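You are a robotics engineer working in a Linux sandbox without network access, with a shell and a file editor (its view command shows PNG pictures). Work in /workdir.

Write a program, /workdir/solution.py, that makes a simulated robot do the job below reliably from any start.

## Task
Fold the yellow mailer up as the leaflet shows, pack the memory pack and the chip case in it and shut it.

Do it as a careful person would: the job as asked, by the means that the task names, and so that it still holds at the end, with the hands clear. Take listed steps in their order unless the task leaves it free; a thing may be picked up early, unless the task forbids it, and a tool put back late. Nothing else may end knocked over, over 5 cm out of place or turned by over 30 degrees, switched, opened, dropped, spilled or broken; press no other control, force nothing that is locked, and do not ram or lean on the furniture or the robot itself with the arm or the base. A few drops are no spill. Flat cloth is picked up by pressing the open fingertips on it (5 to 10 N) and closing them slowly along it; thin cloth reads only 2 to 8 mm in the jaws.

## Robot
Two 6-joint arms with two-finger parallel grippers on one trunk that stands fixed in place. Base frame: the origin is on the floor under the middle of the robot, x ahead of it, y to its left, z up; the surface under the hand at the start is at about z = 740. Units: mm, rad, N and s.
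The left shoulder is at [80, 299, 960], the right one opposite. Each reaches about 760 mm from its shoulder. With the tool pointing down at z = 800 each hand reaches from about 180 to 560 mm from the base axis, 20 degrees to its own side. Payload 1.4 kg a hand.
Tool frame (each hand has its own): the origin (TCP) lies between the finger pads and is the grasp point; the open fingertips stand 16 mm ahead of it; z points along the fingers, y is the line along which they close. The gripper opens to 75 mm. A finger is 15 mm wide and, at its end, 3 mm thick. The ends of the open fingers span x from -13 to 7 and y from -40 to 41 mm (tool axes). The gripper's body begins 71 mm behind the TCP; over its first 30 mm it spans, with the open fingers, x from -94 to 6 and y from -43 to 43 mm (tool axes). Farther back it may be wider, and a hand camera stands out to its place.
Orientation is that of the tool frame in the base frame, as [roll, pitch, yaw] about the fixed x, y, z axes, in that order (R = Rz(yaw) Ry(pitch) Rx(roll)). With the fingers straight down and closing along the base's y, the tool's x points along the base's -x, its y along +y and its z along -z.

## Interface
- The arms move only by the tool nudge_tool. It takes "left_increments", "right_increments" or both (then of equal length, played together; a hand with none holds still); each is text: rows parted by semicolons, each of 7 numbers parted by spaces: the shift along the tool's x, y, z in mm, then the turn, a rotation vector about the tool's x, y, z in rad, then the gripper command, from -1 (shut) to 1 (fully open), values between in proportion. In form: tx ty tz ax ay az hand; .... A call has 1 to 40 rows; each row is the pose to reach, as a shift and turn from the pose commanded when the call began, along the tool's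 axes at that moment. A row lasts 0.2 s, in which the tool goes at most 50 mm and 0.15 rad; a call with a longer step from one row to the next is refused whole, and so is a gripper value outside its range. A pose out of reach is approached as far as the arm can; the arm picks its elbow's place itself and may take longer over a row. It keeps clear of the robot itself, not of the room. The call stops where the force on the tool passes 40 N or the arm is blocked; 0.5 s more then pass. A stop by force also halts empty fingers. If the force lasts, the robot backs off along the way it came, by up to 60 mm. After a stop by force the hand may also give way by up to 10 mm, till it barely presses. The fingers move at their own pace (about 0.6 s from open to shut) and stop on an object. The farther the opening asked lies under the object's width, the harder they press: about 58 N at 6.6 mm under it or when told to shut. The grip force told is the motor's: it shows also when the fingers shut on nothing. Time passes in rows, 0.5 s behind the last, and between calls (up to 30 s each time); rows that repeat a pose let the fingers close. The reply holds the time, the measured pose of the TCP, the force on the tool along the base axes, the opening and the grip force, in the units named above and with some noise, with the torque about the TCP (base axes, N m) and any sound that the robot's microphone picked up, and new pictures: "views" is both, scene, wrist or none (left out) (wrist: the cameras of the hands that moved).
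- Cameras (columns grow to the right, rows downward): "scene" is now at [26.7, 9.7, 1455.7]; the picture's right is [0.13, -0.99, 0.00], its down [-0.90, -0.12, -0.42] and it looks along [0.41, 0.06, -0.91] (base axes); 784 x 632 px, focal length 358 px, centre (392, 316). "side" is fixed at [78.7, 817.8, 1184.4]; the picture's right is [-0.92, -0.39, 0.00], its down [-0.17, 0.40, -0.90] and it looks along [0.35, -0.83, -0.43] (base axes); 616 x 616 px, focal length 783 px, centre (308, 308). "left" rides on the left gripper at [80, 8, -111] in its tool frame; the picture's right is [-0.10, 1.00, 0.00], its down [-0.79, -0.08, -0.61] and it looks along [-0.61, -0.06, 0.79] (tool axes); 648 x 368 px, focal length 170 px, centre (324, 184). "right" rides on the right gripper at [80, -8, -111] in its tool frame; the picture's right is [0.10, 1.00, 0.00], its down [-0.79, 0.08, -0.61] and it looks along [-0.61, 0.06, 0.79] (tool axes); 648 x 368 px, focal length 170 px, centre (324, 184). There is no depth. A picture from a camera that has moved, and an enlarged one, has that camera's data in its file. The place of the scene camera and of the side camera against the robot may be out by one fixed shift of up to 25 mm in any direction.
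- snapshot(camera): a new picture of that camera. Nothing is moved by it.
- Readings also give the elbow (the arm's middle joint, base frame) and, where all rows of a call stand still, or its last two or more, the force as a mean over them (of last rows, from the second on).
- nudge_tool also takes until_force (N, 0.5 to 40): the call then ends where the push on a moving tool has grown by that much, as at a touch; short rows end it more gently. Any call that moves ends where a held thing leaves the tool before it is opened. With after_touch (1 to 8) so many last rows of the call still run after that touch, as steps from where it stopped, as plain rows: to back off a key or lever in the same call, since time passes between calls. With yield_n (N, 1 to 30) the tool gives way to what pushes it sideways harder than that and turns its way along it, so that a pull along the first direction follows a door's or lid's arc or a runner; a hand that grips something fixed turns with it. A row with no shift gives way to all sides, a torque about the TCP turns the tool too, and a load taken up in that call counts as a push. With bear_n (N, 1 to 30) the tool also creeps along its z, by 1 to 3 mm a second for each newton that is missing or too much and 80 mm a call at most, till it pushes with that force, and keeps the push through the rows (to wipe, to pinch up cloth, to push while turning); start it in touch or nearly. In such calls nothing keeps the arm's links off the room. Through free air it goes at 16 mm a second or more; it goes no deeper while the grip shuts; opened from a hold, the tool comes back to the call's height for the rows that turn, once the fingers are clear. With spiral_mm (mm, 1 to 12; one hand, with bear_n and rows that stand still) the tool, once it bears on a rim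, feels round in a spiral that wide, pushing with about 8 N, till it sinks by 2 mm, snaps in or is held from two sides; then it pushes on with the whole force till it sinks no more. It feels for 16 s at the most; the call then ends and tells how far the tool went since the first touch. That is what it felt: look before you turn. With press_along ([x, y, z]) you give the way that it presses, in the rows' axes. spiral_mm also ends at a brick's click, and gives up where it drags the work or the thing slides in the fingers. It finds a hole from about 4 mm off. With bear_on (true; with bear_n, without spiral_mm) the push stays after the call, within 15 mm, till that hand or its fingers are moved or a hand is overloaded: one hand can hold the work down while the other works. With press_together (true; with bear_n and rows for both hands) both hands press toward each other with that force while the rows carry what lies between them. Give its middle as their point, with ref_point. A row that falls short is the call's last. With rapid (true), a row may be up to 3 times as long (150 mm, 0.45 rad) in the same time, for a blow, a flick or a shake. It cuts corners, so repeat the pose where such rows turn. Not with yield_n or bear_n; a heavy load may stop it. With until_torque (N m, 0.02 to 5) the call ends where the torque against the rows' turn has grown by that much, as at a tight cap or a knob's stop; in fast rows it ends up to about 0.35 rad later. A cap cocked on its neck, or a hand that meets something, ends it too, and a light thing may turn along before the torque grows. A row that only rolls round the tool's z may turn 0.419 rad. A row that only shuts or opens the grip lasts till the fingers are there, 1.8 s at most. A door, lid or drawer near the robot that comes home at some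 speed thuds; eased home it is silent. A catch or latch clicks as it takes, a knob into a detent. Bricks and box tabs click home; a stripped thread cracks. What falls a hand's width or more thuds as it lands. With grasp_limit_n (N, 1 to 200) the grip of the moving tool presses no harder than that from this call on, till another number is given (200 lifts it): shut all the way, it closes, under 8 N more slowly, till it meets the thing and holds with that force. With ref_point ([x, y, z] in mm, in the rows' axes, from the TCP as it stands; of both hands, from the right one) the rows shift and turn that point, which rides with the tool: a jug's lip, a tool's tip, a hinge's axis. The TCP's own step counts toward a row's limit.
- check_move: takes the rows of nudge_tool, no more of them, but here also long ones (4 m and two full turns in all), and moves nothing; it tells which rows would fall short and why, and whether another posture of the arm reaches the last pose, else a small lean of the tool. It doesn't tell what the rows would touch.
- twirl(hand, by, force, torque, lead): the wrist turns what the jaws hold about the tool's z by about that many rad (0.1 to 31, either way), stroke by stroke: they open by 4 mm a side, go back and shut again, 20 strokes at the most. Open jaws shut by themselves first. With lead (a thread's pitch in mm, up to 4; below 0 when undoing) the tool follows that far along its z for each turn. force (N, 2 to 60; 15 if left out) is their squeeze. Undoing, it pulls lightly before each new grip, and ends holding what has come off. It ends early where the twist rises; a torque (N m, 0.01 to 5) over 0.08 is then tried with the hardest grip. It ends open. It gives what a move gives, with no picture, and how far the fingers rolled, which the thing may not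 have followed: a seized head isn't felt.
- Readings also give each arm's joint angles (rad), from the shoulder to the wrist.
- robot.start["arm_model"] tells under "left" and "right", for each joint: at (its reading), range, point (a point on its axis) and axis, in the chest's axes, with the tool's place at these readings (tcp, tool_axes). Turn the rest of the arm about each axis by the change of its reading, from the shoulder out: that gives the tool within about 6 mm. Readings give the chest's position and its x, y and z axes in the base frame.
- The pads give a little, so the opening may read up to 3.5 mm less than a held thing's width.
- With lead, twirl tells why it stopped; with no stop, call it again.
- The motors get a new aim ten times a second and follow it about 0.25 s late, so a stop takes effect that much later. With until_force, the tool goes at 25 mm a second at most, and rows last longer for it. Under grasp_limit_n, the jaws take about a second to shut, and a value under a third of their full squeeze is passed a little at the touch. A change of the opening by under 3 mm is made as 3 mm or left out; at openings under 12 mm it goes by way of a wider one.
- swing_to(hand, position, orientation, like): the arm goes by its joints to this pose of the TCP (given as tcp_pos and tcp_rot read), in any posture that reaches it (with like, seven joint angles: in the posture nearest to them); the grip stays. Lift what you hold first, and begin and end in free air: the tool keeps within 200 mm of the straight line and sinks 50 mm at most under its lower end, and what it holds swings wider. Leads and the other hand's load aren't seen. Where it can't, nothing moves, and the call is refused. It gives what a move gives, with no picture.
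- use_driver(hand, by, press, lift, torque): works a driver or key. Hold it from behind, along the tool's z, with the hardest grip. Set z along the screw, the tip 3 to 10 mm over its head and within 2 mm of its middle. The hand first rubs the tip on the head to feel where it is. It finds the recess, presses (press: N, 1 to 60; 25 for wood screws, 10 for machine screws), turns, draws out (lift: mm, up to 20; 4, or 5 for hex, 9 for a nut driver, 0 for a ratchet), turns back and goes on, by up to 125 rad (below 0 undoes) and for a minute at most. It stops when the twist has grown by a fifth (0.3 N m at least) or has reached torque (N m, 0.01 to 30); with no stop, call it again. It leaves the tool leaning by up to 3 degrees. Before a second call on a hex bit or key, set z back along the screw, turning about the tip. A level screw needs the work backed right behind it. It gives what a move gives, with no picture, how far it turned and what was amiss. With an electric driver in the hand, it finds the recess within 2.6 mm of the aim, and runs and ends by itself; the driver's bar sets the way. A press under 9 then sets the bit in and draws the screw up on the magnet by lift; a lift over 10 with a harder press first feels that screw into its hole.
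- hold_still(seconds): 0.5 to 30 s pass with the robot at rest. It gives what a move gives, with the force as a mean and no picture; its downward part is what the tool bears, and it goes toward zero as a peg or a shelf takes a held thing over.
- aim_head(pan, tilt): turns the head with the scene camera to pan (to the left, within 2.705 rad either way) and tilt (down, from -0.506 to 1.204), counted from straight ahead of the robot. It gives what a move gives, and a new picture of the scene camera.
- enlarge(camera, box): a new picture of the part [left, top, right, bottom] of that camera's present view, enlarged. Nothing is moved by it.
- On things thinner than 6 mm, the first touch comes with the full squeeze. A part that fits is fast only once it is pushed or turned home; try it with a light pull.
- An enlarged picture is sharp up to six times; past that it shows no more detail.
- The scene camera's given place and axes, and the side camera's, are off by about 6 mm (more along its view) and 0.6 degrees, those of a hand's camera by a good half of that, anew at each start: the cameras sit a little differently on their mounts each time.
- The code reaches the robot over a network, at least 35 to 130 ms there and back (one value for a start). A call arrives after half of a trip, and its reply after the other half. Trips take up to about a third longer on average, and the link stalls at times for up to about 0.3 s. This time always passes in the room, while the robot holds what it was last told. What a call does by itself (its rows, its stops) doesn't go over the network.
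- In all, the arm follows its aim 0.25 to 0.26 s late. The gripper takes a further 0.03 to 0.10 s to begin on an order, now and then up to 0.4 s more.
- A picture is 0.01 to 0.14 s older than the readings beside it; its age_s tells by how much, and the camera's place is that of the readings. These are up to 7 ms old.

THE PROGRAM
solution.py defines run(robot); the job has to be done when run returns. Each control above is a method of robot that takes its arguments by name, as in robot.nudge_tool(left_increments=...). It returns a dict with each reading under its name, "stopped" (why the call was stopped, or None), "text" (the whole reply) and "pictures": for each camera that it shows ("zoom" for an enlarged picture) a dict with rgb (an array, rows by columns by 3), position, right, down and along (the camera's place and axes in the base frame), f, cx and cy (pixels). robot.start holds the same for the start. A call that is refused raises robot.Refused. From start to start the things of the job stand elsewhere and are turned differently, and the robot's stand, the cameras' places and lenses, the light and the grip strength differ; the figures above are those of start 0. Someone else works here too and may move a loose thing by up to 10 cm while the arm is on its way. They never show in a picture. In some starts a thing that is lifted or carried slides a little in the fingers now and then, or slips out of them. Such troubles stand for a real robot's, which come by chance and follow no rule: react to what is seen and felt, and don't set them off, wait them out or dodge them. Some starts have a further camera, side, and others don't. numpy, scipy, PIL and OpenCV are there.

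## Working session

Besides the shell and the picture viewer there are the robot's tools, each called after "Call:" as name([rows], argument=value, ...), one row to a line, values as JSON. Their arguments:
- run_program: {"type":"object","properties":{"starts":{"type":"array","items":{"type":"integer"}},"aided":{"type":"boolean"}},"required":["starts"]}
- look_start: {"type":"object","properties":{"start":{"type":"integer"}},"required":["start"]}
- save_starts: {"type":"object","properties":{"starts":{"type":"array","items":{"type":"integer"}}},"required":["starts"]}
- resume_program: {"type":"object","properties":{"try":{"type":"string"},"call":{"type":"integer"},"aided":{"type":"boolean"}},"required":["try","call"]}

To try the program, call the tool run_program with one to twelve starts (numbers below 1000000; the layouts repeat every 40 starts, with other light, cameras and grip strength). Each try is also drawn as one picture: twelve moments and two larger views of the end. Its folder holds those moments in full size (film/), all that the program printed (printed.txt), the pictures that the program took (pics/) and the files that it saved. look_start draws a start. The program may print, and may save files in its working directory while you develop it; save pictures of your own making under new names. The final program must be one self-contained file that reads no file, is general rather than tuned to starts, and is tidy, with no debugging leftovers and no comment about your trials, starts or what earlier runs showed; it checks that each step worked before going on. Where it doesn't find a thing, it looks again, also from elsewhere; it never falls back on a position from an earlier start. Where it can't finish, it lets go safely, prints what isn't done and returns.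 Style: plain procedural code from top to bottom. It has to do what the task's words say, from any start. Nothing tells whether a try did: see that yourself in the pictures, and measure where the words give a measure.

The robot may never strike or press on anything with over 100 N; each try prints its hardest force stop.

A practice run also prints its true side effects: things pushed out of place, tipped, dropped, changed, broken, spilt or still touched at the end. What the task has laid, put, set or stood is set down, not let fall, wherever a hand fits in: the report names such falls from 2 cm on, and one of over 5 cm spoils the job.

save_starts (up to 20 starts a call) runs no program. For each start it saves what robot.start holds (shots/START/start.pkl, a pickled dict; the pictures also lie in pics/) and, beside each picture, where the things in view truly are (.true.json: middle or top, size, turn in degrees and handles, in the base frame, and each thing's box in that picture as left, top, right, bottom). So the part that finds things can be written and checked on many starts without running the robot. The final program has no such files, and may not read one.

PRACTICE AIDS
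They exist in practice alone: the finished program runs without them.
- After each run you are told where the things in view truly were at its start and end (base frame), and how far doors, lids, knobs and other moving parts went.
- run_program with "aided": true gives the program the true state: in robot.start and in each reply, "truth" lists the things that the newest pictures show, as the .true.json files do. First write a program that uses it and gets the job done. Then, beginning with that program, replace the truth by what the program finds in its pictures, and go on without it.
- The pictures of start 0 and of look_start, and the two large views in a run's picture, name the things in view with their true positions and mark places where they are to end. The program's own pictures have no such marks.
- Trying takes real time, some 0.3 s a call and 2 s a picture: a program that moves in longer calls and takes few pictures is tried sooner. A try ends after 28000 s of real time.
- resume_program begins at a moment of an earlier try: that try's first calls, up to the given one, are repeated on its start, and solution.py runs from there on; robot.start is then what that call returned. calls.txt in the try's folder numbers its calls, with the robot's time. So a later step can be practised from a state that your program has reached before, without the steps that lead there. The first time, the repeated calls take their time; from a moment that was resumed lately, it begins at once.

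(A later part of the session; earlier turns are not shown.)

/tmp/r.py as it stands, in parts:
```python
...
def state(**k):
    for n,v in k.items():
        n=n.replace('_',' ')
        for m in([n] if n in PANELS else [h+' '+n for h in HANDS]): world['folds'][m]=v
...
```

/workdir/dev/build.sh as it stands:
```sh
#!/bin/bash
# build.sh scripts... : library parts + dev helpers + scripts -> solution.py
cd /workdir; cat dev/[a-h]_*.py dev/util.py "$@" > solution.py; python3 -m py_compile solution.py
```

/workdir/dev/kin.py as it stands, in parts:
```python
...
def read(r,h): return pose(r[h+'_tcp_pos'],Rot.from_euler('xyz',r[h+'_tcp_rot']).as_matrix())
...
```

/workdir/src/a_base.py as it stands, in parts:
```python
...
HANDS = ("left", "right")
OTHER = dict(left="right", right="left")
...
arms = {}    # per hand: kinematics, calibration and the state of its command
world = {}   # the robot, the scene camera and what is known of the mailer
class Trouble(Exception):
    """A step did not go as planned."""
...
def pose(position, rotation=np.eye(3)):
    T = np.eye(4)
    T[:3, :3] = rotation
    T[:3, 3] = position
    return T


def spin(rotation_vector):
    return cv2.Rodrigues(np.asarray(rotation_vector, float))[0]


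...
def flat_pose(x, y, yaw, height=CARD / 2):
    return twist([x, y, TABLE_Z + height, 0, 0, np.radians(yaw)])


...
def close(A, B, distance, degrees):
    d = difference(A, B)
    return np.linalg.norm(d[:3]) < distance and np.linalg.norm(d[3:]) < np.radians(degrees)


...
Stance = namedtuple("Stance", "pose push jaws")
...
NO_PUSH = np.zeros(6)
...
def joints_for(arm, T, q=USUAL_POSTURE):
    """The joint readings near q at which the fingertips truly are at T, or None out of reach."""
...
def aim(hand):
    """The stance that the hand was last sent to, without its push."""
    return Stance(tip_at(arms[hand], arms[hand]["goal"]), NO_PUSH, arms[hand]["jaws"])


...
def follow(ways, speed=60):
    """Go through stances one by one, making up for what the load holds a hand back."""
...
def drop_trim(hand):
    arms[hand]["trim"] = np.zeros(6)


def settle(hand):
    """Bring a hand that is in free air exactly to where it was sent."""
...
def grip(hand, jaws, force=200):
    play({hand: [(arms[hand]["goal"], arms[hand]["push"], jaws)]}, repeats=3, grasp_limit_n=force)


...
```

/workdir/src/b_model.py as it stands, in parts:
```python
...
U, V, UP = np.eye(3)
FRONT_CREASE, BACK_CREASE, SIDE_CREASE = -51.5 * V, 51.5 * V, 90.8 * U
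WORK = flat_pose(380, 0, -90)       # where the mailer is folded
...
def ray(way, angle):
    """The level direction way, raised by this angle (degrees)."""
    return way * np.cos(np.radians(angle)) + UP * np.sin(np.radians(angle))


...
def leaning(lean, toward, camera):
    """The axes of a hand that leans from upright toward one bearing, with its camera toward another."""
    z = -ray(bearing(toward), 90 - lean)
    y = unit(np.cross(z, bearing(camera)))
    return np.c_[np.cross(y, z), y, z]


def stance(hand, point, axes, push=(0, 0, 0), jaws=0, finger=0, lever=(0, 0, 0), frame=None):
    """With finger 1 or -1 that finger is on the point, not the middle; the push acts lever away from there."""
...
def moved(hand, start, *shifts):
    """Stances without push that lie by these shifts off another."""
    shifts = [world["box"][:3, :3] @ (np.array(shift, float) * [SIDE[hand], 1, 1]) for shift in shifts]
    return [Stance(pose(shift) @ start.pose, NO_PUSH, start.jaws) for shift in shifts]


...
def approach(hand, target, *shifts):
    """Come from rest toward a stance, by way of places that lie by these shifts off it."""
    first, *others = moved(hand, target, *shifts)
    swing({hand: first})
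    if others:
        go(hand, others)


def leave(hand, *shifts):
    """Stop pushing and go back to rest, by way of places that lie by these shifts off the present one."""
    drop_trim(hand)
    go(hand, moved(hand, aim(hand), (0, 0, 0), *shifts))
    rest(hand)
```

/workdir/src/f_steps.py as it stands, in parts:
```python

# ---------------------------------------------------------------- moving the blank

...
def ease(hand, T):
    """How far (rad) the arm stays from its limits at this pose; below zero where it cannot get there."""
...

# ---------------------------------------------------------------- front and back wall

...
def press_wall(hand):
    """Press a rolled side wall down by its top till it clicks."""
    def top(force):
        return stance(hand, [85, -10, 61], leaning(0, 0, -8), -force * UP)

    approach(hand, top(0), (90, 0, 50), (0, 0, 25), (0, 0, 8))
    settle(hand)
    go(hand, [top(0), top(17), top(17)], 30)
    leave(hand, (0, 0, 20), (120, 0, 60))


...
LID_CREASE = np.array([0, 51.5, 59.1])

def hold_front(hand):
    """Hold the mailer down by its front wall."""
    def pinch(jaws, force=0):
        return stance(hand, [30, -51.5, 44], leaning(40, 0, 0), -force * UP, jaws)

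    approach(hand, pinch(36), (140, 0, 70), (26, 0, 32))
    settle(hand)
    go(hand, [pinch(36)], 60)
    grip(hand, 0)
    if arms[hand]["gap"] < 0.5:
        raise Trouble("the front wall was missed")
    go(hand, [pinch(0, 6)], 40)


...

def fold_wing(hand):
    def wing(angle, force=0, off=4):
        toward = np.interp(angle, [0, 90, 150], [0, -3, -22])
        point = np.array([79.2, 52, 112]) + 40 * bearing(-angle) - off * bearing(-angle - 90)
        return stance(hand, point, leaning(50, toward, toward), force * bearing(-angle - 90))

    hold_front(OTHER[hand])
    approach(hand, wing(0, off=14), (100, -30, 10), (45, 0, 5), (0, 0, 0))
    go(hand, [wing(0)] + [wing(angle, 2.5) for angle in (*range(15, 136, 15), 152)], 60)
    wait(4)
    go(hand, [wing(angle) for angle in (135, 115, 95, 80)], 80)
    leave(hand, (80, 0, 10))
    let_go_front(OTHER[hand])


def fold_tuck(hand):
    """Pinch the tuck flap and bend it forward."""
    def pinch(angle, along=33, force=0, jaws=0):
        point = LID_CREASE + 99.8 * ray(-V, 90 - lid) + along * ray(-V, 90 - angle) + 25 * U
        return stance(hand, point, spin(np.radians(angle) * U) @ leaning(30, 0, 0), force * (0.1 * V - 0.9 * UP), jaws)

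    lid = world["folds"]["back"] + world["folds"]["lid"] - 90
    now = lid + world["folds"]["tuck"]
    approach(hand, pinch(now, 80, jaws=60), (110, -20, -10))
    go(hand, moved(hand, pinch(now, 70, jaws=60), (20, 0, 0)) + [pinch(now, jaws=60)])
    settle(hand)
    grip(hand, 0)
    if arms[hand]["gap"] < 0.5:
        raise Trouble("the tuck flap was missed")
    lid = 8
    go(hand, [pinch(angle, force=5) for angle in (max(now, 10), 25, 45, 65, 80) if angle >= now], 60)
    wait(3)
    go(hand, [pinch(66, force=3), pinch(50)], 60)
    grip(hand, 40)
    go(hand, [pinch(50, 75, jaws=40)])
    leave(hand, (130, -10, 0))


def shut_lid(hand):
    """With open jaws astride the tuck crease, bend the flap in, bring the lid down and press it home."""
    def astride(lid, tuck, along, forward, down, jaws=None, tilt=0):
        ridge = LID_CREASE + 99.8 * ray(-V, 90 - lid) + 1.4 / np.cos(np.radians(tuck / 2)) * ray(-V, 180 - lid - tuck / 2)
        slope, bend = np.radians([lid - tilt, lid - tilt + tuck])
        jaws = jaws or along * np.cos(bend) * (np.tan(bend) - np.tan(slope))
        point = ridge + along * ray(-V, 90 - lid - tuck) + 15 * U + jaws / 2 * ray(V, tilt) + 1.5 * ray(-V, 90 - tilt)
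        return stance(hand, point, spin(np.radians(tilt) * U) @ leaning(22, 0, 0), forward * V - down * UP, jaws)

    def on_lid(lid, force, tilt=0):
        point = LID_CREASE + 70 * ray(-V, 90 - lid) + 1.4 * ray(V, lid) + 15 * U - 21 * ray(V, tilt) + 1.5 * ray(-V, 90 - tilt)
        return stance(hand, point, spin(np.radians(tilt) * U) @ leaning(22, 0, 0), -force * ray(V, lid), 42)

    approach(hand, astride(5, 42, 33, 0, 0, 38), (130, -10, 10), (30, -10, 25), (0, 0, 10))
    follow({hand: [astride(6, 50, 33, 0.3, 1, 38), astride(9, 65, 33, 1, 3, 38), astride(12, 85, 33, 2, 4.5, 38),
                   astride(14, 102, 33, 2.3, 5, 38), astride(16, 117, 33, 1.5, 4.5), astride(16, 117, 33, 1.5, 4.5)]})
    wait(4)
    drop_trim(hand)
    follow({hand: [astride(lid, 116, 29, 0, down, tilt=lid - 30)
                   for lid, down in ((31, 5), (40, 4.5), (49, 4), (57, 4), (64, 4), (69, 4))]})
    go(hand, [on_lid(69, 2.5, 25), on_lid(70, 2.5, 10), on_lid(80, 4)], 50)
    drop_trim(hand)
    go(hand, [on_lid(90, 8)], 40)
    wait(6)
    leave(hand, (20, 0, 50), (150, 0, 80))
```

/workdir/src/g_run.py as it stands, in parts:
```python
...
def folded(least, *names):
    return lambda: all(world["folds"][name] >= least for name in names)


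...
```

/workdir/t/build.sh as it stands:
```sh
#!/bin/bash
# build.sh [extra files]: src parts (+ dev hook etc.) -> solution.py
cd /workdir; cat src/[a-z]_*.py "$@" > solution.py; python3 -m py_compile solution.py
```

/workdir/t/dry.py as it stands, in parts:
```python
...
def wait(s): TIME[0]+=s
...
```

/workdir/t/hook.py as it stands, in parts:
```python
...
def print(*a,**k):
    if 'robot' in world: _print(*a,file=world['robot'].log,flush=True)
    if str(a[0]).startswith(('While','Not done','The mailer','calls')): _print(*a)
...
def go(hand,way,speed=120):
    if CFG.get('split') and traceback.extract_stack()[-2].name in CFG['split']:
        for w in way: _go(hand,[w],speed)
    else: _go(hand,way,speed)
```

View /tmp/m.png

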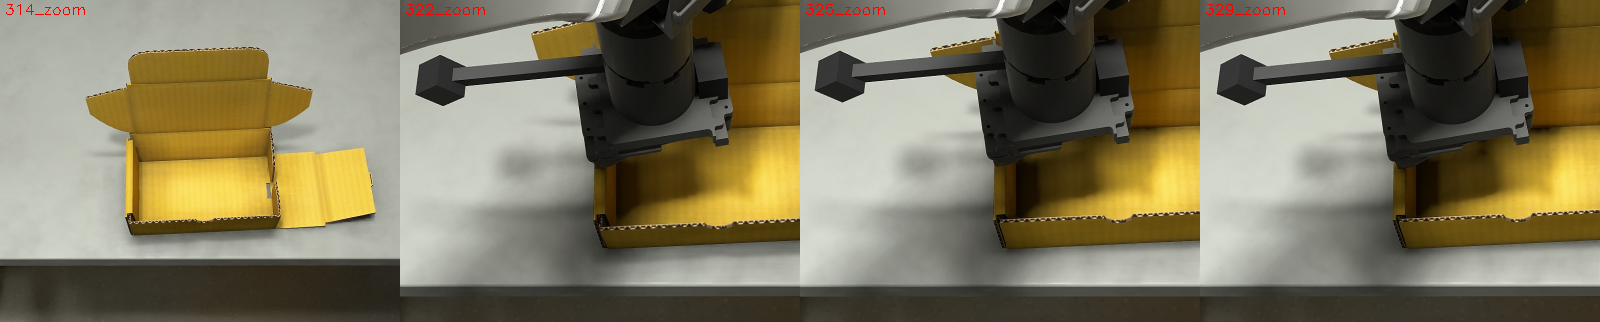

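```bash
cd /workdir && python3 - <<'EOF'
s=open('src/f_steps.py').read()
def sub(a,b,new):
    global s
    i=s.index(a);j=s.index(b,i);s=s[:i]+new+s[j:]
s=s.replace("go(hand, [top(0), top(17), top(17)], 30)","go(hand, [top(0), top(22), top(22)], 30)").replace("[85, -10, 61]","[84.5, -10, 61]")
i=s.index("def hold_front(hand):");j=s.index("def fold_wing(hand):");s=s[:i]+s[j:]
new='''def front_pinch(hand, jaws, force=0):
    angle = world["folds"]["front"]
    axes = spin(np.radians(90 - angle) * U) @ leaning(np.interp(angle, [50, 80], [15, 40]), 0, 0)
    return stance(hand, 30 * U + FRONT_CREASE + 44 * ray(-V, angle), axes, -force * UP, jaws)


def hold_front(hand):
    """Take the mailer by its front wall, slide it to where it is folded and hold it down there."""
    above = front_pinch(hand, 36).pose @ pose([0, 0, -42])
    approach(hand, Stance(above, NO_PUSH, 36), (115, 0, 40), (0, 0, 0))
    settle(hand)
    go(hand, [front_pinch(hand, 36)], 60)
    grip(hand, 0)
    if arms[hand]["gap"] < 0.5:
        raise Trouble("the front wall was missed")
    world["box"] = WORK
    follow({hand: [front_pinch(hand, 0, 0.5)]})
    drop_trim(hand)


def let_go_front(hand):
    go(hand, [aim(hand)], 60)
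    grip(hand, 26)
    go(hand, [Stance(aim(hand).pose @ pose([0, 0, -42]), NO_PUSH, 26)])
    leave(hand, (115, 0, 40))


def bring_back():
    """Put the mailer back where it is folded."""
    hand = max(HANDS, key=lambda hand: ease(hand, front_pinch(hand, 0).pose))
    hold_front(hand)
    let_go_front(hand)


'''
k=s.index("# ---------------------------------------------------------------- front and back wall")
s=s[:k].rstrip('\n')+'\n\n\n'+new+s[k:]
s=s.replace('''    hold_front(OTHER[hand])
    approach(hand, wing(0''','''    hold_front(OTHER[hand])
    go(OTHER[hand], [front_pinch(OTHER[hand], 0, 6)], 40)
    approach(hand, wing(0''')
s=s.replace("- moving the blank","- moving the mailer")
open('src/f_steps.py','w').write(s)
s=open('src/g_run.py').read()
s=s.replace('''        try:
            step()
''','''        try:
            if world["folds"]["front"] > 35 and not close(world["box"], WORK, 10, 3):
                bring_back()
                look()
            step()
''')
open('src/g_run.py','w').write(s)
EOF
cat > /tmp/o4.py <<'EOF'
import sys;sys.argv=['','pass'];exec(open('/tmp/o.py').read().split("hand='right'")[0])
state(front=89,back=89,lid=2,front_ear=89,back_ear=89,outer=90,top=90,inner=90,wing=90)
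np.set_printoptions(precision=2)
def pinch(hand,angle,side,u=25,along=33,force=5,lid=8,tw=0):
    point = LID_CREASE + 99.8 * ray(-V, 90 - lid) + along * ray(-V, 90 - angle) + u * U
    return stance(hand, point, spin(np.radians(angle) * U) @ leaning(side, 0, 0), force * (0.1 * V - 0.9 * UP), 0)
for side in(10,20,30,40,50):
  for ang in(3,45,70,80,88):
    o=[]
    for d in((0,0,0),(0,10,4),(0,-10,-4),(-10,0,0),(10,0,0)):
        world['box']=flat_pose(380+d[0],d[1],-90+d[2]);w=pinch('right',ang,side);o.append(ease('right',w.pose))
    world['box']=WORK;w=pinch('right',ang,side);print(side,ang,np.array(o),joints_for(arms['right'],w.pose))
print(arms['right']['range'].T)
EOF
python3 /tmp/o4.py
```

```text
10 3 [0.24 0.2  0.28 0.27 0.21] [ 0.69  0.69  1.01  1.29  1.47 -0.87]
10 45 [1.03 1.03 1.01 1.01 1.05] [ 0.96  0.21  2.02  0.24  2.06 -0.86]
10 70 [0.66 0.65 0.64 0.65 0.68] [ 1.09  0.33  2.39 -0.62  2.4  -1.1 ]
10 80 [0.42 0.38 0.46 0.42 0.41] [ 1.12  0.51  2.46 -1.12  2.49 -1.31]
10 88 [-1 -1 -1 -1 -1] None
20 3 [0.44 0.39 0.47 0.46 0.41] [ 0.63  0.55  1.23  1.1   1.32 -0.91]
20 45 [0.87 0.88 0.87 0.85 0.9 ] [ 0.9   0.11  2.18  0.05  1.88 -0.95]
20 70 [0.52 0.52 0.53 0.5  0.54] [ 1.03  0.27  2.53 -0.82  2.19 -1.2 ]
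20 80 [0.25 0.23 0.27 0.24 0.25] [ 1.06  0.49  2.59 -1.29  2.27 -1.37]
20 88 [-1 -1 -1 -1 -1] None
30 3 [0.61 0.56 0.65 0.63 0.59] [ 0.57  0.45  1.42  0.93  1.16 -0.94]
30 45 [0.74 0.76 0.72 0.72 0.77] [ 0.82  0.03  2.31 -0.11  1.68 -1.02]
30 70 [0.41 0.42 0.4  0.39 0.43] [ 0.95  0.23  2.65 -0.98  1.96 -1.26]
30 80 [0.11 0.1  0.12 0.1  0.12] [ 0.98  0.47  2.69 -1.43  2.02 -1.41]
30 88 [-1 -1 -1 -1 -1] None
40 3 [0.78 0.72 0.84 0.8  0.76] [ 0.51  0.38  1.59  0.75  1.   -0.96]
40 45 [0.64 0.67 0.61 0.61 0.67] [ 0.73 -0.01  2.42 -0.26  1.45 -1.08]
40 70 [0.33 0.35 0.31 0.3  0.35] [ 0.85  0.23  2.73 -1.12  1.69 -1.31]
40 80 [-1 -1 -1 -1 -1] None
40 88 [-1 -1 -1 -1 -1] None
50 3 [0.79 0.77 0.82 0.8  0.78] [ 0.44  0.33  1.74  0.57  0.83 -0.95]
50 45 [0.56 0.61 0.52 0.53 0.59] [ 0.62 -0.    2.49 -0.41  1.21 -1.11]
50 70 [0.28 0.32 0.26 0.25 0.32] [ 0.73  0.26  2.77 -1.23  1.4  -1.34]
50 80 [-1 -1 -1 -1 -1] None
50 88 [-1 -1 -1 -1 -1] None
[[-2.58 -1.54  0.03 -1.54  0.03 -2.06]
 [ 3.02  2.06  3.05  1.54  3.11  2.06]]
```

```bash
cd /workdir && python3 - <<'EOF'
s=open('src/f_steps.py').read()
def sub(a,b,new):
    global s
    i=s.index(a);j=s.index(b,i);s=s[:i]+new+s[j:]
sub("def fold_tuck(hand):","def shut_lid",'''def fold_tuck(hand):
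    """Pinch the tuck flap and bend it forward."""
    def pinch(lid, angle, along=33, force=0, jaws=0):
        point = LID_CREASE + 99.8 * ray(-V, 90 - lid) + along * ray(-V, 90 - angle) + 25 * U
        return stance(hand, point, spin(np.radians(angle) * U) @ leaning(22, 0, 0), force * (0.1 * V - 0.9 * UP), jaws)

    lid = world["folds"]["back"] + world["folds"]["lid"] - 90
    now = lid + world["folds"]["tuck"]
    approach(hand, pinch(lid, now, 80, jaws=60), (110, -20, -10))
    go(hand, moved(hand, pinch(lid, now, 70, jaws=60), (20, 0, 0)) + [pinch(lid, now, jaws=60)])
    settle(hand)
    grip(hand, 0)
    if arms[hand]["gap"] < 0.5:
        raise Trouble("the tuck flap was missed")
    go(hand, [pinch(8, angle, force=5) for angle in (max(now, 10), 25, 45, 65, 80) if angle >= now], 60)
    wait(3)
    go(hand, [pinch(8, 66, force=3), pinch(8, 50)], 60)
    grip(hand, 40)
    go(hand, [pinch(8, 50, 75, jaws=40)])
    leave(hand, (130, -10, 0))


''')
open('src/f_steps.py','w').write(s)
EOF
python3 t/dry.py "layout(3);get_ready();fold_tray();fill_and_shut()" | grep -v drag
python3 t/watch.py "
watch(list(PANELS)+['table'])
for a in(45,60,75,88):
    state(front=a,back=a,front_ear=0 if a<70 else 89,back_ear=0 if a<70 else 89);print(a);world['box']=flat_pose(385,8,-86);bring_back()" | cut -c1-200
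```

```text
  parked memory pack [405. 370.]
  ! roll_wall:322  l clr 41 base 35 j3 2.24 lim 0.82
  ! roll_wall:322  r clr 41 base 35 j3 2.24 lim 0.82
45
hold_front:80 l clr 427 lim 0.16 base 39 {}
hold_front:80 l clr 359 lim 0.22 base 14 {}
hold_front:82 l clr 364 lim 0.57 base 17 {}
hold_front:83 l clr 380 lim 0.61 base 29 {'front': -1}
hold_front:87 l clr 384 lim 0.56 base 25 {'front': -1}
let_go_front:92 l clr 383 lim 0.56 base 27 {'front': -1}
let_go_front:93 l clr 383 lim 0.56 base 27 {'front': 11}
let_go_front:94 l clr 364 lim 0.50 base 11 {'front': 12}
let_go_front:95 l clr 364 lim 0.13 base 11 {}
let_go_front:95 l clr 441 lim 0.18 base 51 {}
60
hold_front:80 l clr 469 lim 0.27 base 81 {}
hold_front:80 l clr 382 lim 0.30 base 59 {}
hold_front:82 l clr 385 lim 0.54 base 59 {}
hold_front:83 l clr 398 lim 0.59 base 64 {'front': -1}
hold_front:87 l clr 401 lim 0.57 base 57 {'front': -1}
let_go_front:92 l clr 400 lim 0.57 base 59 {'front': -1}
let_go_front:93 l clr 400 lim 0.57 base 59 {'front': 11}
let_go_front:94 l clr 386 lim 0.51 base 59 {'front': 12}
let_go_front:95 l clr 386 lim 0.28 base 59 {}
let_go_front:95 l clr 491 lim 0.33 base 97 {}
75
hold_front:80 r clr 532 lim 0.41 base 124 {}
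hold_front:80 r clr 456 lim 0.57 base 113 {}
hold_front:82 r clr 440 lim 0.63 base 108 {}
hold_front:83 r clr 442 lim 0.66 base 108 {'front': -1}
hold_front:87 r clr 446 lim 0.61 base 98 {'front': -1}
let_go_front:92 r clr 445 lim 0.61 base 99 {'front': -1}
let_go_front:93 r clr 444 lim 0.61 base 99 {'front': 11}
let_go_front:94 r clr 451 lim 0.57 base 99 {'front': 11}
let_go_front:95 r clr 457 lim 0.49 base 101 {}
let_go_front:95 r clr 539 lim 0.35 base 119 {}
88
hold_front:80 r clr 536 lim 0.39 base 126 {}
hold_front:80 r clr 465 lim 0.71 base 148 {}
hold_front:82 r clr 447 lim 0.85 base 139 {}
hold_front:83 r clr 447 lim 0.86 base 139 {'front': -1}
hold_front:87 r clr 452 lim 0.79 base 127 {'front': -1}
let_go_front:92 r clr 451 lim 0.79 base 128 {'front': -1}
let_go_front:93 r clr 451 lim 0.79 base 128 {'front': 11}
let_go_front:94 r clr 459 lim 0.77 base 131 {'front': 11}
let_go_front:95 r clr 469 lim 0.71 base 136 {}
let_go_front:95 r clr 543 lim 0.35 base 119 {}
```

```bash
cd /workdir && sed -i 's/leaning(np.interp(angle, \[50, 80\], \[15, 40\]), 0, 0)/leaning(40, 0, 0)/' src/f_steps.py && python3 t/watch.py "
watch(list(PANELS)+['table'])
for a in(38,50):
    state(front=a,back=a,front_ear=0 if a<70 else 89,back_ear=0 if a<70 else 89);print(a);world['box']=flat_pose(370,8,-86);bring_back()" | cut -c1-200; t/build.sh t/hook.py
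```

```text
38
Traceback (most recent call last):
  File "/workdir/t/watch.py", line 22, in <module>
    exec(sys.argv[1])
    ~~~~^^^^^^^^^^^^^
  File "<string>", line 4, in <module>
  File "f_steps.py", line 101, in bring_back
  File "f_steps.py", line 80, in hold_front
  File "b_model.py", line 122, in approach
  File "a_base.py", line 294, in swing
  File "a_base.py", line 262, in reachable_joints
Trouble: the left hand cannot reach [247. 172. 828.]
```

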